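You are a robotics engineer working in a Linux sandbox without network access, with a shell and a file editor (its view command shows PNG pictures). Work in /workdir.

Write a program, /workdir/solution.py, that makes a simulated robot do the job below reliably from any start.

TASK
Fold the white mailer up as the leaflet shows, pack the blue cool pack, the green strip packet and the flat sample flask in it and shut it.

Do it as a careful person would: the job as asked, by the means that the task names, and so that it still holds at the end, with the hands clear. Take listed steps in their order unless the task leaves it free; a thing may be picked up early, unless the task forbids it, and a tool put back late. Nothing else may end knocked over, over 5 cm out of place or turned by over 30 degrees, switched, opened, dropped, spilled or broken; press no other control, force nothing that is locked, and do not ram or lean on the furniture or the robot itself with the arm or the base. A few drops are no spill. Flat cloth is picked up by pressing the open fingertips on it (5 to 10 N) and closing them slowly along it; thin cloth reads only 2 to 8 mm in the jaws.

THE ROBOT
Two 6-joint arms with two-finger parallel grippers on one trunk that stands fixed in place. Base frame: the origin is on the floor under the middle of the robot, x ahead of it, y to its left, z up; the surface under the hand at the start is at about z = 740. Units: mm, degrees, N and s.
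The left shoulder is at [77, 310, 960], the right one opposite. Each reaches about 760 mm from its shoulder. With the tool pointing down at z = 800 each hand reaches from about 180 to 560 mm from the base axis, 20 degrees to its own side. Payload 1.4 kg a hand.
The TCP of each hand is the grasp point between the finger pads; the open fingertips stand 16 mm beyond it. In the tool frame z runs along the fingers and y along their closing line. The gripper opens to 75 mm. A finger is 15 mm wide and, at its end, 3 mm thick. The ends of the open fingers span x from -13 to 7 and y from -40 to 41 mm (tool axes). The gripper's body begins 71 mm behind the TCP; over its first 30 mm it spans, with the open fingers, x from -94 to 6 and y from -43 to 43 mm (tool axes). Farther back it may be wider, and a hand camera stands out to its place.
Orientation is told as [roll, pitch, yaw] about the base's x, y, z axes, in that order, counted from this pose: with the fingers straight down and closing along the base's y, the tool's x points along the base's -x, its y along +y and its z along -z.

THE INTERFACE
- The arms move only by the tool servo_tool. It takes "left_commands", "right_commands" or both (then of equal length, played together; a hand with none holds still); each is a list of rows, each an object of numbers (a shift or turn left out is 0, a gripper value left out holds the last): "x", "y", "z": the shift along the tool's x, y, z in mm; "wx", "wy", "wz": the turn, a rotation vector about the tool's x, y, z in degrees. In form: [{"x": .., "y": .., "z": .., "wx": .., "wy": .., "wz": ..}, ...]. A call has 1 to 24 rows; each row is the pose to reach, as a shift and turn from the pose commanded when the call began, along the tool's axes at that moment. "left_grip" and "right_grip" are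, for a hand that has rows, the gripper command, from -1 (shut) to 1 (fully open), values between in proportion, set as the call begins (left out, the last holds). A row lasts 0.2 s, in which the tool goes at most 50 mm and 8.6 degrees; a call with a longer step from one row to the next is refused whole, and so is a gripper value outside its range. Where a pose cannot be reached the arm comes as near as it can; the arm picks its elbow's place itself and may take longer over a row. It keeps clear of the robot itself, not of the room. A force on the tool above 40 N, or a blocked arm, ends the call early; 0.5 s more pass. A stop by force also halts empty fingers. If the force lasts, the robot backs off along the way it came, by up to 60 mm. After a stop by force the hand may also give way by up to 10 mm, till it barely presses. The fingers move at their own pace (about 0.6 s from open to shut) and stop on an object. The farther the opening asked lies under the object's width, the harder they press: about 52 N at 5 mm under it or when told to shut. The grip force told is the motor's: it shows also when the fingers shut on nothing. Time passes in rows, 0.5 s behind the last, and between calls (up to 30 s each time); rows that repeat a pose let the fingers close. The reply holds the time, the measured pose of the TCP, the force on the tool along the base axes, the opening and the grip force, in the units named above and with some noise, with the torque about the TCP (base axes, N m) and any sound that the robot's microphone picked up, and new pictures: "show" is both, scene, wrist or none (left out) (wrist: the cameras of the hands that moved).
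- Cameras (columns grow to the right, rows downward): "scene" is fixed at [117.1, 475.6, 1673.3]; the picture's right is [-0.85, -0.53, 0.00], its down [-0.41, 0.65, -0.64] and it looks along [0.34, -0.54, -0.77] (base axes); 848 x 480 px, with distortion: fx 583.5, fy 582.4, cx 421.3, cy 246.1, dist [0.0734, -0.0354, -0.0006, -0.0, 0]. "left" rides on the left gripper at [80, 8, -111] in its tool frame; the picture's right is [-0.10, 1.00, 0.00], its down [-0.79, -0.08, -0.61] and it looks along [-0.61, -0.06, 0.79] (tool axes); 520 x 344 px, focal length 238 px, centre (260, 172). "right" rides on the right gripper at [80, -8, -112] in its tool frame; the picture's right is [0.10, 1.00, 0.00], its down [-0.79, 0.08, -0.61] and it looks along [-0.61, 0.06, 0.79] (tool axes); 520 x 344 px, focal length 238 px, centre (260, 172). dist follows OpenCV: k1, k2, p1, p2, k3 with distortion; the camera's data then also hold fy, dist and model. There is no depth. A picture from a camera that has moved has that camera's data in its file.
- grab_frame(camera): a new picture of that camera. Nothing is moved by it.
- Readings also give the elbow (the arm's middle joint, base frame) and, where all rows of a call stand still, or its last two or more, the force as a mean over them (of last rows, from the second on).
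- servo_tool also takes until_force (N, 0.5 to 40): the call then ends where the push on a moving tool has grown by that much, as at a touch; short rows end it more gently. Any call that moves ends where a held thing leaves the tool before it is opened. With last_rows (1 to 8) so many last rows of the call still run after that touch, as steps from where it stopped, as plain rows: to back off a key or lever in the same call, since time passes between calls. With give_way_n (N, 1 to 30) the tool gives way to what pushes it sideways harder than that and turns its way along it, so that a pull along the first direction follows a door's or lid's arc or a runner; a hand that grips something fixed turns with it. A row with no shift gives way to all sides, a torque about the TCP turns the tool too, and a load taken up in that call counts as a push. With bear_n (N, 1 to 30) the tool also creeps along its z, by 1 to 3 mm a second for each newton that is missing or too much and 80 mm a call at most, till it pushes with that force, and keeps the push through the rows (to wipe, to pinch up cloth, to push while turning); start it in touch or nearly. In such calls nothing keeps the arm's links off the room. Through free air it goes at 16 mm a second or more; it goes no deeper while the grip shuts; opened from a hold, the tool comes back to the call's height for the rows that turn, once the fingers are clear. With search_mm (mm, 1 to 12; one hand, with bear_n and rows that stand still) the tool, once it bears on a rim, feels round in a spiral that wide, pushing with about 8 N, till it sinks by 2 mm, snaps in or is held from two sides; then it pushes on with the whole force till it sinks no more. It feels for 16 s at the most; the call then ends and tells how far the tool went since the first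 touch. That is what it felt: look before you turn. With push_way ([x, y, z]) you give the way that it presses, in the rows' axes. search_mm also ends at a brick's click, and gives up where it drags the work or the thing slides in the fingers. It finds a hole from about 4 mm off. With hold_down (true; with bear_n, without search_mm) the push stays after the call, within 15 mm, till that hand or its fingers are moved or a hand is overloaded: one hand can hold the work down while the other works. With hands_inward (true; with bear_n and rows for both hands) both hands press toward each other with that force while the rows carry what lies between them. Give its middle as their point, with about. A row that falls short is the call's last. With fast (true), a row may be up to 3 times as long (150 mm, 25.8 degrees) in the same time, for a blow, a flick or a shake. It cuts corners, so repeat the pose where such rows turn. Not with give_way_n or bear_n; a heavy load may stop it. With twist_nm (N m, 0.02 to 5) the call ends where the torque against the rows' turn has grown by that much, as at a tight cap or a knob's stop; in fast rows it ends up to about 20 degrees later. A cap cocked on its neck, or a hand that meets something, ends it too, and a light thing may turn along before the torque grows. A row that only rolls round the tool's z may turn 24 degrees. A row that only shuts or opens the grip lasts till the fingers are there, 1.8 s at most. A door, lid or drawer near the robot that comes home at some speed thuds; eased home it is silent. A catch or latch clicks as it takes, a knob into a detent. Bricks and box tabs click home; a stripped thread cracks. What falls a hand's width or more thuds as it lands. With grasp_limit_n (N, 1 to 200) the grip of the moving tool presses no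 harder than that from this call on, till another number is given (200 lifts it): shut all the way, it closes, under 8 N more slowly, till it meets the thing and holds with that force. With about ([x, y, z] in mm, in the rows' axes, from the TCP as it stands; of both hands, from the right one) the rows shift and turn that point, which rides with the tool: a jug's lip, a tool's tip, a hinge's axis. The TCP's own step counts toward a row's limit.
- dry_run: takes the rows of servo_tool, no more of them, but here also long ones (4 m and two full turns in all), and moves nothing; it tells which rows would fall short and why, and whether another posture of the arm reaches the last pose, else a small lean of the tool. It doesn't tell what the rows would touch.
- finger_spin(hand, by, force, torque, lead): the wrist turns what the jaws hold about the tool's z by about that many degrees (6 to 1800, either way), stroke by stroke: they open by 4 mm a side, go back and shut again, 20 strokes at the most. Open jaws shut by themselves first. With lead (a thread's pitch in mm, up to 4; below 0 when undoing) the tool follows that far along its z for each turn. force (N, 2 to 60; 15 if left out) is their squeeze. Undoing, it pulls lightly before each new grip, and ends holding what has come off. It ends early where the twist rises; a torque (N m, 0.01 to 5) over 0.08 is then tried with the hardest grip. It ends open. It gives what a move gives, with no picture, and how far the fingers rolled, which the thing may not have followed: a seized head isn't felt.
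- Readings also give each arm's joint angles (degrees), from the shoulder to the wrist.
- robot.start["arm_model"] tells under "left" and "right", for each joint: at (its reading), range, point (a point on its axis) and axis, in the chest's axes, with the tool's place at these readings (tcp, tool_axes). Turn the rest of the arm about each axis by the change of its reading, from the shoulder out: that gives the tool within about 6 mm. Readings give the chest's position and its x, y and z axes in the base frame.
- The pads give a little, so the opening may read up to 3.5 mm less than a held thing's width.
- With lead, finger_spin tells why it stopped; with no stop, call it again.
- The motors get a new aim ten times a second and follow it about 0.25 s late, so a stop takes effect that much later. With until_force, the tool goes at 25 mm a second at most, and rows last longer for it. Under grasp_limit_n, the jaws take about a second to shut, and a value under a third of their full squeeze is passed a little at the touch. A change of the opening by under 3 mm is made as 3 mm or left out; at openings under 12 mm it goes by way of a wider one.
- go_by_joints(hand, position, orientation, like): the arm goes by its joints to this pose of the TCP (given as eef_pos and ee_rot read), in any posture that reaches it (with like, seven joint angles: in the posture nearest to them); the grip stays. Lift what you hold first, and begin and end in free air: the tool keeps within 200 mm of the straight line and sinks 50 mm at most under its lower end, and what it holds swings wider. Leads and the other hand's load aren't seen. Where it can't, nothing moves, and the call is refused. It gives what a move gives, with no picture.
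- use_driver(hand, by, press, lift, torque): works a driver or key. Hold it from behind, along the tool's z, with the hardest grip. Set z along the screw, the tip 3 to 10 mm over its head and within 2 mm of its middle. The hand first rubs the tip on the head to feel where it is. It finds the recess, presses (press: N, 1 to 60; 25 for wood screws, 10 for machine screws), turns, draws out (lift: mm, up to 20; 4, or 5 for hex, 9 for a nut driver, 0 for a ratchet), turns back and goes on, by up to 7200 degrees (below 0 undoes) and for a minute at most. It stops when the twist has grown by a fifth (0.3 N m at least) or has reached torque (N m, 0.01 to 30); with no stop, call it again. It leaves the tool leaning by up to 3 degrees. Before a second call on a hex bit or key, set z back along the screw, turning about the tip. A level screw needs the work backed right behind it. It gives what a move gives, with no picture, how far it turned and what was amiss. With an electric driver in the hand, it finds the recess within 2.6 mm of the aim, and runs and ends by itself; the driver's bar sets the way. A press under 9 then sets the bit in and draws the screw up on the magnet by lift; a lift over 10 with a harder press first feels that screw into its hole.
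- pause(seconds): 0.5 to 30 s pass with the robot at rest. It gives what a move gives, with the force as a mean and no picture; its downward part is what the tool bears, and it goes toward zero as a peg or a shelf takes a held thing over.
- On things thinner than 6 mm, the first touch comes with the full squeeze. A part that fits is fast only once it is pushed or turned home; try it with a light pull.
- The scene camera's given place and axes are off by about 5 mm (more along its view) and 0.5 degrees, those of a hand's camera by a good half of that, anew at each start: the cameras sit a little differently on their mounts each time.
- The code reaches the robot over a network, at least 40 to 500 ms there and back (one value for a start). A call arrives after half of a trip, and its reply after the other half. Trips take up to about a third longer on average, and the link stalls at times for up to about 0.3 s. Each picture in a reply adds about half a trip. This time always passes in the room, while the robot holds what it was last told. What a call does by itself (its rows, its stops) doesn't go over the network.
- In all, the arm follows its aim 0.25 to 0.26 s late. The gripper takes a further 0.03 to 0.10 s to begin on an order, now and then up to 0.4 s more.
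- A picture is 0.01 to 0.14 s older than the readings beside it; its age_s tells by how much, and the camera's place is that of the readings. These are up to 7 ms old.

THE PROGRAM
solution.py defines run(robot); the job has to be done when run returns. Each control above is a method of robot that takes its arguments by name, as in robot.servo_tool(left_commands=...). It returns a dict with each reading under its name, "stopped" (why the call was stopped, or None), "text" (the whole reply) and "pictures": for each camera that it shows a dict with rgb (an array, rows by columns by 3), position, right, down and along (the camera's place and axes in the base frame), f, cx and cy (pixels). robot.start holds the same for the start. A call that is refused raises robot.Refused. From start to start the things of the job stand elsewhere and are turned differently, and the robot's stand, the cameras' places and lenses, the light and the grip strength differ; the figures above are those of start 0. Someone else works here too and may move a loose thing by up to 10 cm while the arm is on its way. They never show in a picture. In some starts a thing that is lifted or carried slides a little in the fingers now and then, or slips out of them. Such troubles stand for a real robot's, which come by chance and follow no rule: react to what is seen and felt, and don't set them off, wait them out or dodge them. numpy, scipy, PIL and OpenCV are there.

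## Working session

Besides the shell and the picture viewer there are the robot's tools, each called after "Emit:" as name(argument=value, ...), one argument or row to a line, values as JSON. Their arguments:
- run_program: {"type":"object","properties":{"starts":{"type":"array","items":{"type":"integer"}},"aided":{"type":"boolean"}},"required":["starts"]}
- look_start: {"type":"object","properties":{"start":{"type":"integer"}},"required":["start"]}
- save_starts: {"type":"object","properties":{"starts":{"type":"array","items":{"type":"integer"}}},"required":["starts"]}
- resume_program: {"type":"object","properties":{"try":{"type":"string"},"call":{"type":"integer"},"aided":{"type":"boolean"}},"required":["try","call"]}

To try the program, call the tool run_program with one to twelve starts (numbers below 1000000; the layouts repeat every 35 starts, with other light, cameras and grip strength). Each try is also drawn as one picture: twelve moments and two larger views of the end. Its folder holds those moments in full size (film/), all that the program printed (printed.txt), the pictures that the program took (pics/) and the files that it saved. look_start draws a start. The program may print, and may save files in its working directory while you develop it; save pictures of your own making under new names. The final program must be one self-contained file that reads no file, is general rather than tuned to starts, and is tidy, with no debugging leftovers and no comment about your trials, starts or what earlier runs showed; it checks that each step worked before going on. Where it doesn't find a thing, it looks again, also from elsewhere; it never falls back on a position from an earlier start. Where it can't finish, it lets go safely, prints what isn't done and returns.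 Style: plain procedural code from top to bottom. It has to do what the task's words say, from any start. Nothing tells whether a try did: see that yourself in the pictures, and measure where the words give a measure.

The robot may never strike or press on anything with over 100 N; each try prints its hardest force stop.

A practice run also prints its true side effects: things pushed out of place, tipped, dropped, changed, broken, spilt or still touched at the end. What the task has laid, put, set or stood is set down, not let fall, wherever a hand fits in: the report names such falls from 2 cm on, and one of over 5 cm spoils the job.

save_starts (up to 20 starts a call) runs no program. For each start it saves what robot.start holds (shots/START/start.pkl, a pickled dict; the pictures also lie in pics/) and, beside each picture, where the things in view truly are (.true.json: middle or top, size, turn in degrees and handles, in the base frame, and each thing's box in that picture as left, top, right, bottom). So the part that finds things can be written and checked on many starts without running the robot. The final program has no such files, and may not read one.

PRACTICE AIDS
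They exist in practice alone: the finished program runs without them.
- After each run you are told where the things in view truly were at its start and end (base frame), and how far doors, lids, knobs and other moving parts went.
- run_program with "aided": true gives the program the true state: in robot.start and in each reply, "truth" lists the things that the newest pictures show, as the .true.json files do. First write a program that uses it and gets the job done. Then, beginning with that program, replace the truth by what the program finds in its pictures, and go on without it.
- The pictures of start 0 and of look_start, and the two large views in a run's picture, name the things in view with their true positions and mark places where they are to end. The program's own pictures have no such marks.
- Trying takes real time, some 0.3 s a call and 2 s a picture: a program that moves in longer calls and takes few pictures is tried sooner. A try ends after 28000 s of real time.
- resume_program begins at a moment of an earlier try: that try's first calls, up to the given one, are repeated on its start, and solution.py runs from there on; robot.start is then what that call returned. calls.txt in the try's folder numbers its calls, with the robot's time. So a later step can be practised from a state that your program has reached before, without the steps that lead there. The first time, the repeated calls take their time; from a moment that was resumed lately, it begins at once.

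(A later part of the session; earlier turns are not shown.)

```bash
cd /workdir/dev && sed -n 1,520p main.py
```

```text
"""Fold the white mailer, pack the cool pack, the strip packet and the flask in it, and shut it."""
import re
from collections import namedtuple
from types import SimpleNamespace

import cv2
import numpy as np
from scipy.optimize import minimize
from scipy.spatial.transform import Rotation

TABLE = 740.0
LEFT, RIGHT = -1, 1
NAME = {LEFT: "left", RIGHT: "right"}
S = SimpleNamespace()


class Failed(Exception):
    pass


# ---------------------------------------------------------------- geometry

def vec(*v):
    return np.array(v, float)


def unit(v):
    v = np.array(v, float)
    return v / (np.linalg.norm(v) + 1e-9)


def sin(a):
    return np.sin(np.radians(a))


def cos(a):
    return np.cos(np.radians(a))


def atan(y, x):
    return np.degrees(np.arctan2(y, x))


def wrap(a):
    return (a + 180) % 360 - 180


def turn(v):
    """Rotation matrix of a rotation vector in degrees."""
    return cv2.Rodrigues(np.radians(np.array(v, float)))[0]


def turn_of(R):
    return np.degrees(Rotation.from_matrix(R).as_rotvec())


def rx(a):
    return turn((a, 0, 0))


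def ry(a):
    return turn((0, a, 0))


def rz(a):
    return turn((0, 0, a))


def attitude(along, camera):
    """Tool axes with the fingers pointing along one direction and the camera's side facing another."""
    z = unit(along)
    x = unit(vec(*camera) - z * (z @ vec(*camera)))
    return np.c_[x, np.cross(z, x), z]


def leaning(heading, lean, roll=0):
    """Fingers that point down and by `lean` toward `heading`; with no roll the camera trails."""
    return rz(heading) @ ry(-lean) @ rz(roll) @ DOWN


DOWN = np.diag([-1.0, 1.0, -1.0])

# ---------------------------------------------------------------- the arms

LOW = vec(-148, -88, 17, -88, 2, -118)
HIGH = vec(173, 118, 175, 88, 178, 118)
STIFFNESS = vec(60, 68, 60, 12, 11.3, 9)  # N m per radian
FRICTION = vec(.3, .5, .5, .4, .4, .3)  # degrees by which a joint trails its command
FLANGE = np.array([[0, 0, 1.0], [0, 1, 0], [-1, 0, 0]])
TIP = vec(0, 0, 16)
HAND_CORNERS = np.array([(x, y * s, z) for s in (1, -1) for x, y, z in (
    (104, 22, -104), (104, 22, -138), (70, 22, -104), (8, 43, -60), (8, 43, -101), (-94, 43, -50), (-94, 43, -101),
    (-44, 32, -190), (-12, 0, -190))], float)


def shoulder(hand):
    return vec(60, -300 * hand, 960)


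def chain(hand, q):
    """The tool's place and axes, and a point and the axis of each joint."""
    R = rz(hand * q[0])
    p0 = shoulder(hand)
    p1 = p0 + R @ vec(20, 0, 0)
    axes = [vec(0, 0, hand)] + [R[:, 1]] * 3
    R = R @ ry(q[1])
    p2 = p1 + R @ vec(0, 0, 264)
    R = R @ ry(q[2] - 90)
    p3 = p2 + R @ vec(245, 0, 60)
    R = R @ ry(q[3])
    p4 = p3 + R @ vec(74, 0, 0)
    axes.append(-hand * R[:, 2])
    R = R @ rz(-hand * (q[4] - 90))
    axes.append(hand * R[:, 0])
    R = R @ rx(hand * q[5])
    return p4 + R @ vec(166.3, 0, -44), R @ FLANGE, np.array([p0, p1, p2, p3, p4, p4]), np.array(axes)


def joints(hand, p, R):
    """Joint angles for a tool pose, and how many degrees they keep from their limits."""
    w = p - R @ vec(44, 0, 166.3) - shoulder(hand)
    azimuth = atan(w[1], w[0])
    M = rz(-azimuth) @ R @ FLANGE.T
    swing = np.degrees(np.arcsin(np.clip(M[1, 0], -1, 1)))
    pitch = wrap(atan(-M[2, 0], M[0, 0]) - 90) + 90
    N = (ry(pitch) @ rz(swing)).T @ M
    u, v = np.hypot(w[0], w[1]) - 20 - 74 * cos(pitch), w[2] + 74 * sin(pitch)
    span, upper, fore = np.hypot(u, v), 264, np.hypot(245, 60)
    bend = np.degrees(np.arccos(np.clip((span ** 2 - upper ** 2 - fore ** 2) / (2 * upper * fore), -1, 1)))
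    lift = atan(u, v) - atan(fore * sin(bend), upper + fore * cos(bend))
    elbow = bend + atan(60, 245)
    q = vec(hand * azimuth, lift, elbow, pitch - lift - elbow + 90, 90 - hand * swing, hand * atan(N[2, 1], N[1, 1]))
    return q, min((q - LOW).min(), (HIGH - q).min(), (upper + fore - span) / 2)


def read_pose(hand):
    R = Rotation.from_euler("xyz", S.reply[NAME[hand] + "_ee_rot"], degrees=True).as_matrix() @ DOWN
    return vec(*S.reply[NAME[hand] + "_eef_pos"]), R


def read_joints(hand):
    return joints(hand, *read_pose(hand))[0]


def joint_error(hand):
    """True minus read joint angles: the joints' offsets and the first joint's play."""
    return S.offset[hand] + vec(S.play[hand] * S.slack[hand], 0, 0, 0, 0, 0)


def true_pose(hand):
    return chain(hand, read_joints(hand) + joint_error(hand))[:2]


def width(hand):
    return S.reply[NAME[hand] + "_width"]


# A waypoint: where a point of the tool is to be, the tool's axes, the force that it is to exert,
# that point in tool axes, and the longest step of a row on the way there.
Way = namedtuple("Way", "at R force point step")


def way(at, R, force=(0, 0, 0), point=TIP, step=45):
    return Way(vec(*at), R, vec(*force), vec(*point), step)


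def box_way(at, R, force=(0, 0, 0), point=TIP, step=45):
    """The same, given in the mailer's frame."""
    M = rz(S.box[2])
    return way(from_box(at), M @ R, M @ vec(*force), point, step)


def raised(w, height, step=45):
    return w._replace(at=w.at + (0, 0, height), force=np.zeros(3), step=step)


def backed(w, by, step=45):
    return w._replace(at=w.at - w.R[:, 2] * by, force=np.zeros(3), step=step)


def shifted(w, *by):
    return w._replace(at=w.at + rz(S.box[2]) @ vec(*by), force=np.zeros(3))


def pushing(w, *force):
    return w._replace(force=rz(S.box[2]) @ vec(*force))


def landing(w, height=60):
    """From above down to a waypoint, whose force comes only after the touch."""
    return [raised(w, height, 70), raised(w, 10, 30), raised(w, -1, 12), w._replace(step=20)]


def pad_of(R, heading, opening):
    """The tip of the finger whose pad faces a heading."""
    return vec(0, -opening / 2 * np.sign(R[:, 1] @ (cos(heading), sin(heading), 0)), 16)


def from_box(at):
    return vec(S.box[0], S.box[1], TABLE) + rz(S.box[2]) @ vec(*at)


def to_box(at):
    return rz(-S.box[2]) @ (at - vec(S.box[0], S.box[1], TABLE))


def point_now(hand, point=TIP):
    p, R = true_pose(hand)
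    return p + R @ vec(*point)


def way_joints(hand, w):
    """Joint angles for a waypoint, and how well they keep from their limits and the hand from the trunk."""
    p = w.at - w.R @ w.point
    q, margin = joints(hand, p, w.R)
    corners = HAND_CORNERS @ w.R.T + p
    from_trunk = np.maximum(corners[:, 0] - 160, np.abs(corners[:, 2] - 821) - 41).min()
    return q, min(margin, from_trunk / 3)


def reachable(hand, ways, margin=3):
    return all(way_joints(hand, w)[1] > margin for w in ways)


def heading_from_shoulder(hand, at):
    return atan(at[1] - shoulder(hand)[1], at[0] - shoulder(hand)[0])


def felt_force(hand):
    """The force that a hand exerts, judged by how far the soft arm stays behind its aim."""
    w = S.aim[hand]
    points, axes = chain(hand, read_joints(hand) + joint_error(hand))[2:]
    levers = np.cross(axes, (w.at - points) / 1000)
    softness = 1000 * levers.T @ (levers / STIFFNESS[:, None])
    return w.force + np.linalg.solve(softness + np.eye(3) * .5, w.at - point_now(hand, w.point))


def between(a, b, n):
    start = a.at + a.R @ (b.point - a.point)
    spin = turn_of(a.R.T @ b.R)
    return [Way(start + (b.at - start) * t, a.R @ turn(spin * t), a.force + (b.force - a.force) * t, b.point, b.step)
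            for t in np.arange(1, n + 1) / n]


def rows_between(a, b):
    far = np.linalg.norm(b.at - a.at - a.R @ (b.point - a.point)) + 3 * np.linalg.norm(b.force - a.force)
    spin = np.linalg.norm(turn_of(a.R.T @ b.R))
    return between(a, b, max(1, int(np.ceil(max(far / b.step, spin / (15 if b.step >= 30 else 8)) - .01))))


def within_reach(hand, w):
    """The waypoint, with the fingers leant away from the shoulder as far as the arm needs to get there."""
    M = rz(heading_from_shoulder(hand, w.at))
    for lean in range(0, 31, 2):
        leant = w._replace(R=M @ ry(-lean) @ M.T @ w.R)
        q = way_joints(hand, leant)[0]
        if q[2] > 24 and q[3] < 84:
            return leant
    return w


def command_for(hand, w):
    """The pose to command so that the soft, rubbing, miscalibrated arm gets to a waypoint with its force."""
    q = way_joints(hand, within_reach(hand, w))[0]
    points, axes = chain(hand, q)[2:]
    give = np.degrees(np.cross(axes, (w.at - points) / 1000) @ w.force / STIFFNESS)
    S.drift[hand] = np.clip(S.drift[hand] + (q - S.last_joints[hand]) / .4, -1, 1)
    S.last_joints[hand] = q
    S.slack[hand] = np.clip(-S.drift[hand][0] - give[0] / .15, -1, 1)
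    return chain(hand, np.clip(q + give + FRICTION * S.drift[hand] - joint_error(hand), LOW + 1, HIGH - 1))[:2]


def long_step(a, b, far, spin):
    return np.linalg.norm(b[0] - a[0]) > far or np.linalg.norm(turn_of(a[1].T @ b[1])) > spin


def in_short_steps(rows):
    """Rows of commanded poses, with more put in wherever a step is longer than the robot takes."""
    for before, row in zip([S.command] + rows, rows):
        if any(long_step(before[hand], row[hand], 140, 24) for hand in row):
            halfway = {hand: ((before[hand][0] + p) / 2, R @ turn(turn_of(R.T @ before[hand][1]) / 2))
                       for hand, (p, R) in row.items()}
            k = next(k for k, other in enumerate(rows) if other is row)
            return in_short_steps(rows[:k] + [halfway] + rows[k:])
    return rows


def servo(rows, grips, options):
    """Plays up to 24 rows, each a commanded pose for the hands that move. Returns why it stopped, if it did."""
    call = dict(options)
    for hand in rows[0]:
        p0, R0 = S.command[hand]
        path = [row[hand] for row in rows]
        if any(long_step(a, b, 48, 8.4) for a, b in zip([(p0, R0)] + path, path)):
            call["fast"] = True
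        steps = [map(float, (*R0.T @ (p - p0), *turn_of(R0.T @ R))) for p, R in path]
        call[NAME[hand] + "_commands"] = [dict(zip(("x", "y", "z", "wx", "wy", "wz"), step)) for step in steps]
        if hand in grips:
            call[NAME[hand] + "_grip"] = float(np.clip(grips[hand] / 37.5 - 1, -1, 1))
    S.reply = S.robot.servo_tool(**call)
    S.heard += S.reply["text"]
    if S.reply["stopped"]:
        S.command = {hand: read_pose(hand) for hand in NAME}
        return S.reply["stopped"]
    shortfalls = re.findall(r"(\w+) hand out of reach.*?row (\d+).*?short by ([\d.]+) mm and ([\d.]+) deg", S.reply["text"])
    played = int(shortfalls[0][1]) if shortfalls else len(rows)
    S.command.update(rows[played - 1])
    for name, _, far, spin in shortfalls:
        hand = LEFT if name == "left" else RIGHT
        (p, R), (read, axes) = S.command[hand], read_pose(hand)
        S.command[hand] = p + unit(read - p) * float(far), R @ turn(unit(turn_of(R.T @ axes)) * float(spin))
    if any(float(far) > 12 for _, _, far, _ in shortfalls) or 0 < len(shortfalls) and played < len(rows):
        return f"row {played} is out of reach"
    return None


def move(ways, grips=None, dwell=0, loaded=False, **options):
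    """Takes each hand through its waypoints, all hands together; grips are openings in mm.
    Card that gives way in the jaws stops the robot as a lost load does: unless loaded, the move then goes on."""
    grips, paths = grips or {}, {}
    for hand, hand_ways in ways.items():
        paths[hand] = [S.command[hand]]
        for w in hand_ways:
            paths[hand] += [command_for(hand, row) for row in rows_between(S.aim[hand], w)]
            S.aim[hand] = w
    for hand in grips:
        paths.setdefault(hand, [S.command[hand]])
    count = max(2, max(len(path) for path in paths.values()) + dwell)
    rows, stops = [{hand: path[min(k, len(path) - 1)] for hand, path in paths.items()} for k in range(1, count)], 0
    while rows:
        rows, before = in_short_steps(rows), dict(S.command)
        stop = servo(rows[:24], grips, options)
        if not stop:
            rows = rows[24:]
        elif "left the tool" in stop and not loaded and stops < 4:
            stops += 1
            done = int(re.search(r"row (\d+)", stop + " row 1").group(1)) - 2
            rows = [{**before, **row} for row in rows[np.clip(done, 0, len(rows) - 1):]]
        else:
            for hand in NAME:
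                take_pose_as_aim(hand)
            raise Failed(stop)


def take_pose_as_aim(hand):
    S.last_joints[hand] = read_joints(hand) + joint_error(hand)
    S.aim[hand] = way(point_now(hand), true_pose(hand)[1])


def begin(robot):
    S.robot, S.reply, S.heard = robot, robot.start, ""
    S.offset = {hand: np.zeros(6) for hand in NAME}
    S.drift = {hand: np.zeros(6) for hand in NAME}
    S.play = {hand: .3 for hand in NAME}
    S.slack = {hand: 0.0 for hand in NAME}
    S.command = {hand: read_pose(hand) for hand in NAME}
    S.aim, S.last_joints, S.holds, S.items = {}, {}, {}, {}
    S.folds = {name: 0.0 for name in PANELS if name != "base"}
    S.tone = {hand: unit((15, 11, 7)) for hand in NAME}
    S.mount = {hand: told_mount(hand, robot.start["pictures"][NAME[hand]]) for hand in NAME}
    S.box = vec(420, 0, 0)
    S.doubt = np.diag(vec(300, 300, 180, *[1, 1, 1.5, 2.5, 2.5, 2.5, .3] * 2) ** 2)
    for hand in NAME:
        take_pose_as_aim(hand)


# ---------------------------------------------------------------- the mailer
# Its frame: the origin under the middle of the base, x to its right, y toward the lid.

CARD = 2.6
Panel = namedtuple("Panel", "parent hinge axis outline")


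def mirrored(half):
    return np.array(half + [(-x, y) for x, y in half[::-1] if x], float)


PANELS = {
    "base": Panel(None, (0, 0), (1, 0), mirrored([(98.2, 54), (98.2, -54)])),
    "front": Panel("base", (0, -54), (-1, 0), mirrored([(96, -54), (96, -117), (10, -117), (7, -110), (0, -107)])),
    "back": Panel("base", (0, 54), (1, 0), mirrored([(96, 117), (96, 54)])),
    "lid": Panel("back", (0, 117), (1, 0), mirrored([(88.4, 221.5), (88.4, 117)])),
    "flap": Panel("lid", (0, 221.5), (1, 0),
                  mirrored([(62, 277.5), (70, 276), (77, 271.5), (81.5, 265), (83, 257), (83, 221.5)])),
}
for side in NAME:
    ear = np.array([(95, 114.5), (120, 113), (144, 99), (144, 60), (141, 57), (95, 57)])
    for name, parent, x, outline in (
            ("front ear", "front", 95, ear[::-1] * (1, -1)),
            ("back ear", "back", 95, ear),
            ("outer", "base", 98.2, [(98.2, 55.3), (162, 55.3), (162, -55.3), (98.2, -55.3)]),
            ("top", ("outer", side), 161.2, [(161.2, 52), (168.2, 52), (168.2, -52), (161.2, -52)]),
            ("inner", ("top", side), 168.2, [(168.2, 51.8), (227.5, 49), (227.5, -49), (168.2, -51.8)]),
            ("wing", "lid", 87, [(87, 215.8), (140.5, 196), (140.5, 164), (132, 151), (122, 139), (110, 128.5),
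                                 (98, 121.5), (87, 119)])):
        PANELS[name, side] = Panel(parent, (side * x, 0), (0, -side), (np.array(outline) * (side, 1))[::side])


def panel_frames(folds):
    """For each panel, the turn and shift that take a point of the flat blank to its folded place."""
    frames = {"base": (np.eye(3), np.zeros(3))}
    for name, panel in PANELS.items():
        if panel.parent:
            R, p = frames[panel.parent]
            hinge, fold = vec(*panel.hinge, CARD / 2), turn(vec(*panel.axis, 0) * folds.get(name, 0))
            frames[name] = R @ fold, p + R @ (hinge - fold @ hinge)
    return frames


def on_panel(name, x, y, folds, above=0):
    R, p = panel_frames(folds)[name]
    return R @ vec(x, y, CARD / 2 + above) + p


def lineage(name):
    return [name] + lineage(PANELS[name].parent) if name else []


def rim_samples(outline, step=6):
    """Points along an outline and its direction there."""
    samples = []
    for a, b in zip(outline, np.roll(outline, -1, 0)):
        n = int(np.linalg.norm(b - a) / step + .3)
        samples += [(*(a + (b - a) * (k + .5) / n), *unit(b - a)) for k in range(n)]
    return np.array(samples)


RIMS = {name: rim_samples(panel.outline) for name, panel in PANELS.items()}
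BLANK = np.array([(x, y, 0) for rim in RIMS.values() for x, y in rim[::3, :2]])

# ---------------------------------------------------------------- pictures

# `contrast` is each pixel's distance from the table's colour, `table` marks the pixels that have that colour.
Shot = namedtuple("Shot", "hand joints slack opening f centre rgb contrast table")
FINGER_EDGE = np.array([(6, .1, 16), (6, 1.8, 16), (6.8, 5.6, -11.6), (6.8, 22.8, -51.5)])


def shot_of(hand, picture):
    rgb = cv2.GaussianBlur(picture["rgb"].astype(np.float32), (0, 0), .7)
    r, g, b = rgb.transpose(2, 0, 1)
    brown = (r > 1.45 * b) & (r > 1.12 * g) & (r < 1.75 * g) & (g > 1.1 * b) & (r > 45)
    if brown.sum() > 3000:
        S.tone[hand] = unit(np.median(rgb[brown], 0))
    contrast = np.linalg.norm(np.cross(rgb, S.tone[hand]), axis=2).astype(np.float32)
    table = (contrast < .13 * np.linalg.norm(rgb, axis=2)) & (r > 35) & (g / S.tone[hand][1] > .8 * b / S.tone[hand][2])
    return Shot(hand, read_joints(hand), S.slack[hand], width(hand), picture["f"], vec(picture["cx"], picture["cy"]),
                rgb, contrast, table)


def snap(hand):
    return shot_of(hand, S.robot.grab_frame(camera=NAME[hand])["pictures"][NAME[hand]])


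def told_mount(hand, picture):
    p, R = read_pose(hand)
    u, _, v = np.linalg.svd(np.c_[picture["right"], picture["down"], picture["along"]])
    return R.T @ (picture["position"] - p), R.T @ u @ v


def shot_chain(shot):
    play = vec(S.play[shot.hand] * shot.slack, 0, 0, 0, 0, 0)
    return chain(shot.hand, shot.joints + S.offset[shot.hand] + play)


def camera_of(shot):
    p, R = shot_chain(shot)[:2]
    place, axes = S.mount[shot.hand]
    return p + R @ place, R @ axes


def project(shot, camera, points):
    seen = (points - camera[0]) @ camera[1]
    return shot.centre + shot.f * seen[..., :2] / np.maximum(seen[..., 2:], 5)


def sample(image, uv):
    return cv2.remap(image, uv[..., 0].astype(np.float32), uv[..., 1].astype(np.float32), cv2.INTER_LINEAR)


def robust_step(J, misses, scale, information, so_far):
    """A Gauss-Newton step that discounts outliers, and the information that the measurements add."""
    step = np.zeros(J.shape[1])
    for _ in range(6):
        weights = 1 / (1 + ((misses - J @ step) / scale) ** 2) ** 2
        gained = J.T @ (J * weights[:, None])
        step = np.linalg.solve(gained + information, J.T @ (weights * misses) - information @ so_far)
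    return step, gained


def find_mount(shot):
    """Corrects the camera's place on the hand from the outline of the open fingers against the white card."""
    grey = shot.rgb.mean(2)
    place, axes = S.mount[shot.hand]
    edge = FINGER_EDGE + (0, shot.opening / 2, 0)
    stretches = [(a * (1, s, 1), b * (1, s, 1), s, n)
                 for s in (1, -1) for a, b, n in zip(edge, edge[1:], (6, 12, 16))]
    points = np.array([a + (b - a) * (k + 2) / (n + 3) for a, b, s, n in stretches for k in range(n)])
    along = np.array([unit(b - a) * s for a, b, s, n in stretches for k in range(n)])
    tips = np.array([(6, s * (shot.opening / 2 + .9), 16) for s in (1, -1)])
    found = []
    for u, v in project(shot, (place, axes), tips).astype(int):
        patch = grey[v - 14:v + 22, u - 14:u + 15]
        labels = cv2.connectedComponents((patch < np.percentile(patch, (10, 90)).mean()).astype(np.uint8))[1]
        if np.percentile(patch[0], 20) < 2 * np.percentile(patch, 5) or not labels[-1].any():
            return None
        rows, columns = np.nonzero(labels == np.bincount(labels[-1][labels[-1] > 0]).argmax())
        found.append((u - 14 + columns[rows <= rows.min() + 1].mean(), v - 14.5 + rows.min()))

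    def slopes(at, shift):
        return np.stack([project(shot, (place + shift + e * .01, axes), at) - project(shot, (place + shift, axes), at)
                         for e in np.eye(3)], -1) / .01

    shift = np.zeros(3)
    for _ in range(3):
        misses = (found - project(shot, (place + shift, axes), tips)).ravel()
        shift += robust_step(slopes(tips, shift).reshape(4, 3), misses, 100, np.eye(3) * .02, shift)[0]
    coarse = shift.copy()
    for reach in (5, 3, 2):
        uv = project(shot, (place + shift, axes), points)
        normal = normals(project(shot, (place + shift, axes), points + along * .1) - uv)
```

```bash
cd /workdir/dev && sed -n 520,1060p main.py
```

```text
        normal = normals(project(shot, (place + shift, axes), points + along * .1) - uv)
        offsets = np.arange(-reach - .5, reach + .51, .25)
        values = sample(grey, uv[:, None] + normal[:, None] * offsets[:, None])
        rise = np.maximum(values[:, 4:] - values[:, :-4], 0)
        peak = np.maximum(rise - .6 * rise.max(1, keepdims=True), 0) + 1e-9
        clear = rise.max(1) > 8
        J = np.einsum("nij,ni->nj", slopes(points, shift), normal)
        shift += robust_step(J[clear], (peak @ offsets[2:-2] / peak.sum(1))[clear], 1, np.eye(3) * .05, shift - coarse)[0]
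    return shift + (1, 0, -2.5) if np.linalg.norm(shift) < 12 else None


def normals(directions):
    return np.c_[directions[:, 1], -directions[:, 0]] / (np.linalg.norm(directions, axis=1)[:, None] + 1e-9)


def find_edges(shot, uv, normal, reach):
    """How far along each outward normal a thing gives way to the table, and whether it does."""
    offsets = np.arange(-reach - 3, reach + 3.01, .5)
    lines = uv[:, None] + normal[:, None] * offsets[:, None]
    contrast, table = sample(shot.contrast, lines), sample(shot.table.astype(np.float32), lines)
    drop = (contrast[:, 5:-7] - contrast[:, 7:-5]) * (contrast[:, 1:-11] > 30) * (table[:, 12:] > .5)
    n, k = np.arange(len(uv)), np.argmax(drop * np.exp(-.5 * (offsets[6:-6] / reach) ** 2), 1)
    k = np.clip(k, 1, drop.shape[1] - 2)
    before, at, after = drop[n, k - 1], drop[n, k], drop[n, k + 1]
    fine = np.clip((before - after) / (2 * (before - 2 * at + after) - 1e-6), -1, 1)
    return offsets[6:-6][k] + fine / 2, at > 7


def placed_panels(box, folds, eye):
    """Each panel's axes, and the place of its origin on the face that is turned to the eye."""
    M, placed = rz(box[2]), {}
    for name, (R, p) in panel_frames(folds).items():
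        R, p = M @ R, M @ p + (box[0], box[1], TABLE)
        placed[name] = R, p + R[:, 2] * CARD * (R[:, 2] @ (eye - p) > 0)
    return placed


def silhouette(polygons, shape):
    mask = np.zeros(shape, np.uint8)
    for polygon in polygons:
        cv2.fillPoly(mask, [np.round(np.clip(polygon, -4000, 4000) * 8).astype(np.int32)], 1, shift=3)
    return mask


def outlines(placed):
    return [PANELS[name].outline @ R[:, :2].T + p for name, (R, p) in placed.items()]


def mailer_rim(shot, camera, folds):
    """The points of the mailer's silhouette in a picture: place, pixel, outward normal and panel."""
    placed = placed_panels(S.box, folds, camera[0])
    names = [name for name in placed for _ in RIMS[name]]
    points = np.concatenate([RIMS[name][:, :2] @ R[:, :2].T + p for name, (R, p) in placed.items()])
    along = np.concatenate([RIMS[name][:, 2:] @ R[:, :2].T for name, (R, p) in placed.items()])
    uv = project(shot, camera, points)
    normal = normals(project(shot, camera, points + along) - uv)
    covered = silhouette([project(shot, camera, o) for o in outlines(placed)], shot.table.shape).astype(np.float32)
    ahead, behind = (sample(covered, uv[:, None] + normal[:, None] * vec(2, 3.5, 5)[:, None] * s) for s in (1, -1))
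    normal[ahead[:, 0] > behind[:, 0]] *= -1
    keep = (np.minimum(ahead.max(1), behind.max(1)) < .3) & (np.abs(ahead[:, 0] - behind[:, 0]) > .6)
    keep &= (np.abs(uv - shot.centre) < shot.centre - 3).all(1) & ((points - camera[0]) @ camera[1][:, 2] > 40)
    return points[keep], uv[keep], normal[keep], [name for name, kept in zip(names, keep) if kept]


def state_of(hand):
    """Where a hand's six joint offsets and its play lie in the estimated state, after the mailer's x, y and yaw."""
    return np.arange(7) + (3 if hand == LEFT else 10)


def fit_mailer(shot, loose=None, reaches=(10, 7, 5, 3, 2), guess=None):
    """Fits the mailer's outline to a picture: a Kalman update of its pose, of the arm's errors and of
    the loose folds (name: doubt in degrees, updated too). A guess is the pose at which the mailer seems to lie.
    Returns how many points of the outline were found."""
    hand, loose = shot.hand, loose or {}
    information = np.diag(1 / vec(*np.ones(17), 1.2, 1.2, 1.2, .4, .4, .4, *loose.values()) ** 2)
    information[:17, :17] = np.linalg.inv(S.doubt)
    so_far, found, targets = np.zeros(len(information)), 0, None
    if guess is not None:
        targets = project(shot, camera_of(shot), BLANK @ rz(guess[2]).T + (guess[0], guess[1], TABLE))
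        near = (np.abs(targets - shot.centre) < shot.centre).all(1)
        flat, targets = BLANK[near], targets[near]
    for reach in (0, 0, 0) * (guess is not None) + tuple(reaches):
        p, R, pivots, axes = shot_chain(shot)
        tip, (eye, lens) = p + R @ TIP, camera_of(shot)
        camera = tip + turn(so_far[20:23]) @ (eye - tip) + so_far[17:20], turn(so_far[20:23]) @ lens
        if reach:
            points, uv, normal, names = mailer_rim(shot, camera, S.folds)
            if len(points) < 10:
                return 0
            misses, clear = find_edges(shot, uv, normal, reach)
        else:
            points = np.tile(flat @ rz(S.box[2]).T + from_box((0, 0, 0)), (2, 1))
            normal, names = np.repeat(np.eye(2), len(flat), 0), ["base"] * len(points)
            misses = ((np.tile(targets, (2, 1)) - project(shot, camera, points)) * normal).sum(1)
            clear = np.ones(len(points), bool)
        here = project(shot, camera, points)
        slope = np.stack([((project(shot, camera, points + e * .1) - here) * normal).sum(1) / .1 for e in np.eye(3)], 1)

        def swing(axis, pivot):
            return np.radians(np.cross(points - pivot, slope) @ axis)

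        J = np.zeros((len(points), len(so_far)))
        J[:, :3] = np.c_[slope[:, :2], swing(vec(0, 0, 1), from_box((0, 0, 0)))]
        J[:, state_of(hand)] = -np.c_[np.transpose([swing(*joint) for joint in zip(axes, pivots)]),
                                      swing(axes[0], pivots[0]) * shot.slack]
        J[:, 17:23] = -np.c_[slope, np.transpose([swing(e, tip) for e in np.eye(3)])]
        placed = placed_panels(S.box, S.folds, eye)
        for k, name in enumerate(loose):
            R, p = placed[name]
            rides = [name in lineage(n) for n in names]
            J[:, 23 + k] = swing(R[:, :2] @ PANELS[name].axis, p + R[:, :2] @ PANELS[name].hinge) * rides
        step, gained = robust_step(J[clear], misses[clear], max(reach / 3, .8) if reach else 1000, information, so_far)
        found = int((clear & (np.abs(misses - J @ step) < 1.2)).sum())
        so_far += step
        S.box = S.box + step[:3]
        for h in NAME:
            S.offset[h], S.play[h] = S.offset[h] + step[state_of(h)[:6]], S.play[h] + step[state_of(h)[6]]
        for k, name in enumerate(loose):
            S.folds[name] += step[23 + k]
    doubt = np.linalg.inv(information + gained)
    S.doubt = doubt[:17, :17]
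    loose.update(zip(loose, np.sqrt(np.diag(doubt)[23:] + 1)))
    return found


def doubt_mailer(shift, yaw):
    """Notes that the mailer may have moved."""
    S.doubt[:3, :3] += np.diag(vec(shift, shift, yaw) ** 2)


def from_above(shot, image, middle, half, cell, height=0.0):
    """A picture redrawn as a square map of the table: rows along x, columns along y."""
    steps = np.arange(-half, half + 1) * cell
    grid = np.stack(np.broadcast_arrays(middle[0] + steps[:, None], middle[1] + steps, TABLE + height), -1)
    return sample(image.astype(np.float32), project(shot, camera_of(shot), grid))


def search(shot, shapes, middle, size, reach, cell):
    """Slides shapes (lists of polygons round the origin) over the table near `middle`, to where one best matches
    a gap in the table's colour. Returns the score (1 at best), that shape's index and its place."""
    eye, half, spare = camera_of(shot)[0] - (middle[0], middle[1], TABLE), int(size / cell), int(reach / cell)
    table = from_above(shot, shot.table, middle, half + spare, cell)
    matches = []
    for k, polygons in enumerate(shapes):
        shadows = [(eye + (p - eye) * eye[2] / np.maximum(eye[2] - p[:, 2:], 20))[:, :2] for p in polygons]
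        shape = silhouette([shadow[:, ::-1] / cell + half for shadow in shadows], (2 * half + 1,) * 2)
        blurred = cv2.GaussianBlur(shape.astype(np.float32), (0, 0), 3)
        pattern = np.where(shape, (2 * blurred - 2.1) * (blurred > .62), 2 * blurred).astype(np.float32)
        _, score, _, (column, row) = cv2.minMaxLoc(cv2.matchTemplate(table, pattern, cv2.TM_CCORR))
        matches.append((score / (pattern[pattern > 0].sum() + 1), k, middle[:2] + (vec(row, column) - spare) * cell))
    return max(matches, key=lambda match: match[0])


def search_mailer(shot, reach, spin, spin_step):
    """The score and pose of the flat blank's best match within a reach and a turn from its expected pose."""
    yaws, eye = S.box[2] + np.arange(-spin, spin + 1, spin_step), camera_of(shot)[0] - from_box((0, 0, 0))
    shapes = [[outline - (0, 0, TABLE) for outline in outlines(placed_panels((0, 0, yaw), S.folds, eye + (0, 0, TABLE)))]
              for yaw in yaws]
    score, k, place = search(shot, shapes, S.box, 340, reach, 4)
    return score, vec(*place, wrap(yaws[k]))


def whiteness(shot):
    """The picture at a quarter of its size: 1 where something white hides the table, -1 where the table shows."""
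    eye, lens = camera_of(shot)
    size = shot.table.shape[1] // 4, shot.table.shape[0] // 4
    pixels = np.stack(np.meshgrid(*map(np.arange, size)), -1) * 4 + 1.5
    rays = np.dstack([(pixels - shot.centre) / shot.f, np.ones(size[::-1])]) @ lens.T
    ground = eye + rays * (TABLE - eye[2]) / np.minimum(rays[..., 2:], -.05)
    inside = sample(S.room, (ground[..., 1::-1] - (MAP_Y[0], MAP_X[0])) / 5) > 12
    white, table = (cv2.resize(mask.astype(np.float32), size, interpolation=cv2.INTER_AREA)
                    for mask in ((shot.rgb[..., 2] > 80) & ~shot.table, shot.table))
    return white * inside - table


def match_mailer(shots, loose, starts):
    """Shifts, turns and folds the mailer till it covers the most white and the least table, from each of some starts
    (pose and loose folds). Returns the best, and how much of the white round it that one explains."""
    views = [(shot, camera_of(shot), whiteness(shot)) for shot in shots]
    scales = vec(25, 25, 8, *loose.values())

    def masks(x):
        folds = {**S.folds, **dict(zip(loose, x[3:]))}
        return [(silhouette([(project(shot, camera, outline) - 1.5) / 4
                             for outline in outlines(placed_panels(x[:3], folds, camera[0]))], white.shape), white)
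                for shot, camera, white in views]

    def cost(u, start):
        return 2 * u[:3] @ u[:3] + 6 * u[3:] @ u[3:] - sum((mask * white).sum() for mask, white in masks(start + u * scales))

    fits = []
    for start in starts:
        u = np.zeros(len(scales))
        for size in (1.5, -.5):
            simplex = np.vstack([u, u + size * np.eye(len(u))])
            fit = minimize(cost, u, (start,), "Nelder-Mead", options=dict(initial_simplex=simplex, xatol=.15, fatol=8))
            u = fit.x
        fits.append((fit.fun, start + u * scales))
    best = min(fits, key=lambda fit: fit[0])[1]
    covered, near = np.sum([((mask * white).sum(), (cv2.dilate(mask, np.ones((13, 13))) * white.clip(0)).sum())
                            for mask, white in masks(best)], 0)
    return best, covered / (near + 25)


# ---------------------------------------------------------------- looking about

def home(hand):
    return way((290, -320 * hand, TABLE + 190), DOWN, step=70)


def view_way(hand, target, R, distance, slant=18):
    """Puts the hand's camera at a distance from a target, which it sees at a slant from the fingers' direction."""
    eye = target - R @ vec(-sin(slant), 0, cos(slant)) * distance
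    return way(eye + R @ (TIP - S.mount[hand][0]), R, step=70)


def lookout(hand):
    """Where a hand waits, above its side of the mailer and with all of it in view."""
    return view_way(hand, vec(np.clip(S.box[0], 380, 450), -65 * hand, TABLE + 60), leaning(75 * hand, 18), 330)


def high_lookout(hand):
    return way((300, -190 * hand, TABLE + 300), leaning(25 * hand, 22), step=70)


def overhead(hand, w):
    """The waypoint between the lookout and a place beside the mailer."""
    tip, spin = w.at + w.R @ (TIP - w.point), turn_of(w.R.T @ lookout(hand).R)
    ways = [way((tip[0], tip[1], max(tip[2], TABLE + 170)), w.R @ turn(spin * share), step=70)
            for share in (.5, .4, .3, .2, .1, 0)]
    return next((w for w in ways if reachable(hand, [w], 10)), ways[-1])


def approach(hand, *ways):
    return [overhead(hand, ways[0]), ways[0]._replace(step=70), *ways[1:]]


def departure(hand, *ways):
    return [*ways, overhead(hand, (S.aim[hand], *ways)[-1]), lookout(hand)]


def loose_folds():
    """The folds whose angles a picture has to tell, and how doubtful they are."""
    if S.folds["inner", LEFT] or S.folds["inner", RIGHT]:
        return {"lid": 20, "flap": 25} if S.folds["flap"] else {"lid": 4}
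    if S.folds["back"]:
        return {"front": 4, "back": 8, "lid": 4}
    return {"front": 8} if S.folds["front"] else {}


def recognise(shots, anywhere):
    """Finds the mailer in some pictures, near where it was or anywhere. A creased lid may stand anyhow."""
    loose = loose_folds()
    starts = [vec(*S.box, *(S.folds[name] for name in loose))]
    if "flap" in loose:
        starts += [vec(*S.box, lid, flap) for lid, flap in ((10, 45), (40, 0), (45, 80), (85, 95))]
    best, share = match_mailer(shots, loose, starts)
    if anywhere:
        shifts = [vec(*(rz(72 * k) @ (75, 0, spin)), *np.zeros(len(loose))) for k in range(5) for spin in (-25, 0, 25)]
        best, share = match_mailer(shots, loose, [best] + [starts[0] + shift for shift in shifts])
        if "flap" in loose:
            best, share = match_mailer(shots, loose, [vec(*best[:3], *start[3:]) for start in starts])
    far = np.linalg.norm((best[:3] - S.box)[:2])
    if share < (.7 if anywhere else .77 if far < 32 else .88 if len(shots) > 1 else 2):
        return False
    doubt_mailer(6 + far, 2 + abs(best[2] - S.box[2]))
    S.folds.update({name: min(angle, 84) if name == "lid" else angle
                    for name, angle in zip(loose, best[3:]) if abs(angle - S.folds[name]) > 8})
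    return sum(fit_mailer(shot, loose, guess=best[:3] if shot is shots[0] else None) for shot in shots) > 60


def look(hands, view):
    if any(np.linalg.norm(S.aim[hand].at - view(hand).at) > 25 or width(hand) < 40 for hand in hands):
        move({hand: [view(hand)] for hand in hands}, {hand: 75 for hand in hands}, dwell=1)
    return [snap(hand) for hand in hands]


def locate(*hands):
    """Finds the mailer anew from the lookouts of these hands. Unless it is plainly about where it was,
    every free hand looks, also from higher up."""
    S.shots = look(hands, lookout)
    if recognise(S.shots, False):
        return
    waiting = {hand: [S.aim[hand]] for hand in NAME if hand not in S.holds}
    S.shots = look(waiting, high_lookout) + look(waiting, lookout)
    found = recognise(S.shots, True)
    move(waiting)
    if not found:
        raise Failed("the mailer was not seen")


def calibration_shots(hand):
    """Views the flat blank from several postures, which tells the arm's errors and the camera's place."""
    middle = from_box((0, 10, 0))
    heading = heading_from_shoulder(hand, middle)
    shots = []
    for lean, roll, distance, slant in ((5, 0, 300, 18), (15, -70, 280, 18), (35, 0, 260, 18), (15, 70, 280, 18),
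                                        (5, 0, 212, 38), (10, 30 * hand, 215, 38)):
        views = [view_way(hand, middle, leaning(heading, lean + more, roll), distance, slant) for more in range(0, 40, 5)]
        views = [w for w in views if reachable(hand, [w]) and w.at[2] > TABLE + 30]
        if views:
            move({hand: views[:1]}, {hand: 75}, dwell=1)
            shots.append(snap(hand))
    shifts = [shift for shift in map(find_mount, shots) if shift is not None]
    if shifts:
        S.mount[hand] = S.mount[hand][0] + np.median(shifts, 0), S.mount[hand][1]
    return shots


MAP_X, MAP_Y = np.arange(-200, 1301, 5), np.arange(-750, 751, 5)


def map_table(shots):
    """Notes the table's front edge, how far back it is clear, and each place's distance from its bounds."""
    free = sum(from_above(shot, shot.table, (550, 0), 150, 5) for shot in shots) > .5
    blank = [(outline[:, :2] - (MAP_X[0], MAP_Y[0]))[:, ::-1] / 5
             for outline in outlines(placed_panels(S.box, {}, vec(0, 0, 0)))]
    hidden = (~free & (silhouette(blank, free.shape) == 0)).astype(np.uint8)
    disc = cv2.getStructuringElement(cv2.MORPH_ELLIPSE, (19, 19))
    blocked = (hidden & cv2.dilate(cv2.erode(hidden, disc), disc, iterations=2)) > 0
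    blocked[-1] = True
    S.back = MAP_X[np.argmax(blocked & (MAP_X > 540)[:, None], 0)]
    S.edge = np.percentile(MAP_X[np.argmax(~blocked, 0)][np.abs(MAP_Y) < 400], 60)
    S.room = cv2.distanceTransform((~blocked & (MAP_X >= S.edge)[:, None]).astype(np.uint8), cv2.DIST_L2, 5) * 5


def survey():
    """Finds the blank, calibrates the arms on it, and maps the table."""
    shots = [snap(hand) for hand in NAME]
    _, pose, shot = max(((*search_mailer(shot, 240, 180, 6), shot) for shot in shots), key=lambda match: match[0])
    S.box = pose
    if fit_mailer(shot) < 70:
        raise Failed("the mailer was not seen")
    for hand in NAME:
        move({-hand: [home(-hand)]})
        for shot in calibration_shots(hand):
            fit_mailer(shot, guess=search_mailer(shot, 40, 9, 3)[1])
            shots.append(shot)
    move({hand: [home(hand)] for hand in NAME}, dwell=1)
    map_table(shots + [snap(hand) for hand in NAME])


# ---------------------------------------------------------------- the things to pack

SIZE = {"cool pack": (95, 52, 17), "strip packet": (80, 40, 17), "flask": (70, 42, 20)}


def colour_of(name, shot):
    r, g, b = shot.rgb.transpose(2, 0, 1)
    return {"cool pack": (b > 1.5 * r) & (b > 1.1 * g) & (b > 60),
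            "strip packet": (g > 1.3 * r) & (g > 1.15 * b) & (g > 30),
            "flask": (r > 1.6 * g) & (r > 1.5 * b) & (g < 1.25 * b) & (r > 70)}[name]


def spot(name, shot, middle, reach):
    """Looks for a thing near `middle`, by its colour and then its silhouette; notes its pose if it is there."""
    foot = np.array([(1, 1, 0), (1, -1, 0), (-1, -1, 0), (-1, 1, 0)]) * SIZE[name] / 2
    top = foot + (0, 0, SIZE[name][2])
    faces = [foot, top] + [np.array([foot[k - 1], foot[k], top[k], top[k - 1]]) for k in range(4)]
    yaws = np.arange(-90, 90, 4)
    shapes = [[face @ rz(yaw).T for face in faces] for yaw in yaws]
    coloured = from_above(shot, colour_of(name, shot), middle, reach // 3, 3, 12) > .5
    _, _, blobs, centres = cv2.connectedComponentsWithStats(cv2.dilate(coloured.astype(np.uint8), np.ones((9, 9))))
    matches = [search(shot, shapes, middle[:2] + (centre[::-1] - reach // 3) * 3, 110, 50, 2)
               for area, centre in zip(blobs[1:, 4], centres[1:]) if 130 < area < 2500]
    score, k, place = max(matches, key=lambda match: match[0], default=(0, 0, None))
    if score > .6:
        S.items[name] = vec(*place, yaws[k])
    return score > .6


def find_item(name, first):
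    """Looks over the table for a thing, from one view after another."""
    for hand in (first, -first):
        for x, y, height, heading in ((330, 290, 230, 0), (230, 370, 230, 10), (420, 240, 250, -20), (330, 330, 250, 45)):
            w = way((x, -y * hand, TABLE + height), leaning(-heading * hand, (x - 230) / 8), step=70)
            move({hand: [w]}, {hand: 75}, dwell=1)
            if spot(name, snap(hand), vec(500, -250 * hand), 390):
                return
    raise Failed(f"the {name} was not seen")


def hand_for(name):
    return LEFT if S.items[name][1] > 0 else RIGHT


def grasp_way(pose, lean):
    return way((pose[0], pose[1], TABLE + 4), leaning(pose[2], lean), step=25)


def find_grasp(name):
    """The waypoint and lean of a grasp across a thing, or None where it lies out of reach."""
    for lean in (10, 15, 20, 25, 30, 5, 0, -5, -10, -15, -20, -25):
        for flip in (0, 180):
            w = grasp_way(S.items[name] + (0, 0, flip), lean)
            if reachable(hand_for(name), [w, backed(w, 85), raised(w, 35)], 5):
                return w, lean
    return None


def drag_way(hand, at, force=(0, 0, 0)):
    lean = np.interp(np.linalg.norm((at - shoulder(hand))[:2]), (150, 400, 720), (-22, 15, 58))
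    return way(at, leaning(heading_from_shoulder(hand, at), lean, 90 * hand), force, step=30)


def drag_nearer(name):
    """Pulls a thing toward a handy place, by a fingertip hooked behind it or else pressed on its top."""
    hand, (x, y, yaw) = hand_for(name), S.items[name]
    ahead = vec(max(400, S.edge + 90) - x, -360 * hand - y, 0)
    inward = unit(ahead)
    extent = (vec(*SIZE[name][:2]) / 2 / (np.abs(inward @ rz(yaw))[:2] + .01)).min()
    start, force, stroke, lost = vec(x, y, TABLE + 5) - inward * (extent + 30), np.zeros(3), 125, 18
    if ahead[0] > 0 or not reachable(hand, [drag_way(hand, start)]):
        start = vec(x, y, TABLE + SIZE[name][2]) - inward * min(extent - 9, 20)
        force, stroke, lost = inward * 2.5 - (0, 0, 5), extent + 20, 15
    move({hand: landing(drag_way(hand, start, force * (0, 0, 1)), 40)}, {hand: 0})
    move({hand: [drag_way(hand, start + inward * stroke * t, force) for t in (.1, .4, .7, 1)]})
    move({hand: [raised(S.aim[hand], 0), raised(S.aim[hand], 60)]})
    S.items[name] = S.items[name] + inward * (stroke - lost)


def pick_up(name):
    """Takes a thing across its middle, after dragging it nearer if need be. Returns the hand and its lean."""
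    for _ in range(7):
        hand, expected, grasp = hand_for(name), S.items[name], find_grasp(name)
        top = vec(expected[0], expected[1], TABLE + SIZE[name][2])
        move({hand: [backed(grasp[0] if grasp else drag_way(hand, top), 85, 70)]}, {hand: 75}, dwell=1)
        if not spot(name, snap(hand), expected, 165):
            find_item(name, hand)
        elif np.linalg.norm((S.items[name] - expected)[:2]) > 25 or hand != hand_for(name):
            continue
        elif grasp and find_grasp(name):
            w, lean = find_grasp(name)
            move({hand: [backed(w, 85, 70), backed(w, 30), w]})
            move({}, {hand: 0}, grasp_limit_n=10)
            if abs(width(hand) - SIZE[name][1] + 1.5) < 5:
                return hand, lean
            move({hand: [w, w, backed(w, 85)]}, {hand: 75}, grasp_limit_n=200)
        elif not grasp:
            drag_nearer(name)
    raise Failed(f"the {name} could not be picked up")


def set_down(hand, name, ways):
    """Carries a thing through waypoints and lets go of it at the last."""
    move({hand: ways}, loaded=True)
    if width(hand) < SIZE[name][1] - 8:
        raise Failed(f"the {name} slipped out")
    move({}, {hand: width(hand) + 9}, grasp_limit_n=200)


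def parking_pose(name, hand, lean):
    """A place beside the working area, away from the table's bounds, the blank and the other things."""
    def cost(pose):
        others = [np.linalg.norm((other - pose)[:2]) for key, other in S.items.items() if key != name]
        room = S.room[np.searchsorted(MAP_X, pose[0]), np.searchsorted(MAP_Y, pose[1])]
        lacks = vec(70 - room, 120 - min(others, default=120), 345 - np.linalg.norm((S.box - pose)[:2]))
        return np.maximum(lacks, 0) @ (50, 30, 5) + abs(pose[0] - 420) + 2 * abs(abs(pose[1]) - 410)

    poses = sorted((vec(x, -y * hand, 0) for x in range(320, 640, 10) for y in range(380, 540, 10)), key=cost)
    return next(pose for pose in poses if reachable(hand, [grasp_way(pose, lean), backed(grasp_way(pose, lean), 85)], 5))


def find_items():
    for name in SIZE:
        find_item(name, RIGHT if name == "flask" else LEFT)


def clear_away(name):
    """Lays a thing aside, where the mailer will not meet it and a hand can easily fetch it."""
    hand, lean = pick_up(name)
    pose = parking_pose(name, hand, lean)
    w = grasp_way(pose, lean)
    set_down(hand, name, [raised(S.aim[hand], 30), raised(w, 30, 40), raised(w, 1, 20)])
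    S.items[name] = pose
    move({hand: [backed(w, 60), home(hand)]})


def floor_of(name):
    """The height at which a thing is to lie in the box, on top of those before it."""
    return CARD + sum(SIZE[other][2] for other in list(SIZE)[:list(SIZE).index(name)])


def shows_in_box(name):
    """Whether the last look at the mailer saw a thing's colour inside it."""
    top = floor_of(name) + SIZE[name][2]
    return any(from_above(shot, colour_of(name, shot), S.box, 20, 3, top).sum() > 8 for shot in S.shots)


def set_for_packing():
    steady(LEFT, lid_grip, 385, -65, 0)
    let_go(LEFT)


def pack(name):
    """Lays a thing in the box, with the hand tilted away from the lid."""
    move({-hand_for(name): [home(-hand_for(name))]})
    locate(hand_for(name))
    if shows_in_box(name):
        return
    hand, lean = pick_up(name)
    floor, tilt = floor_of(name), 8 if hand == LEFT else 17
    R = rx(tilt) @ leaning(90 + 90 * hand, lean)
    w = box_way((0, 5, floor + 5 + SIZE[name][1] / 2 * sin(tilt)), R, step=20)
    above = backed(w, (82 - floor) / cos(lean))
    beside = [box_way((hand * 205, -45, 40), R), box_way((hand * 165, -45, 88), R)]
    set_down(hand, name, [raised(S.aim[hand], 32), *beside, above, w])
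    move({hand: departure(hand, above, box_way((hand * 110, -50, 130), R))}, dwell=1)
    locate(hand)
    if not shows_in_box(name):
        raise Failed(f"the {name} is not in the box")


# ---------------------------------------------------------------- moving and holding the mailer

def within_room(x, y, yaw):
    """The nearest pose at which the mailer rests on the table and keeps clear of what stands behind it."""
    points = np.concatenate([RIMS[name][:, :2] @ R[:, :2].T + p for name, (R, p) in panel_frames(S.folds).items()])
    points = points @ rz(yaw).T
    farthest = (np.interp(y + points[:, 1], MAP_Y, S.back) - points[:, 0]).min() - 12
    return vec(min(max(x, S.edge + 75 + 15 * abs(cos(yaw))), farthest), y, yaw)


def poses_between(start, goal, n):
    return [start + t * vec(*(goal - start)[:2], wrap(goal[2] - start[2])) for t in np.linspace(0, 1, n + 1)]


def easy(hand, at):
    """An attitude in which the hand reaches a place with its fingers as upright as may be."""
    far = np.linalg.norm((at - shoulder(hand))[:2])
    heading = heading_from_shoulder(hand, at)
    return leaning(heading, np.interp(far, (400, 720), (0, 52)), np.interp(far, (330, 450), (50, 0)) * hand - heading / 2)


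def press_paths(poses):
    """For each hand the path of the best place on the blank to drag it through these poses by.
    The fingertips slip, so the place has to be on the card also where the blank gets only part of the way."""
    flat = silhouette([(panel.outline + 300) / 4 for name, panel in PANELS.items() if "ear" not in name[0]], (150, 150))
    inner = cv2.erode(cv2.dilate(flat, np.ones((3, 3))), np.ones((9, 9)))
    spots = np.argwhere(inner)[:, ::-1] * 4.0 - 300
    paths = np.array([spots @ rz(pose[2])[:2, :2].T + pose[:2] for pose in poses])
```

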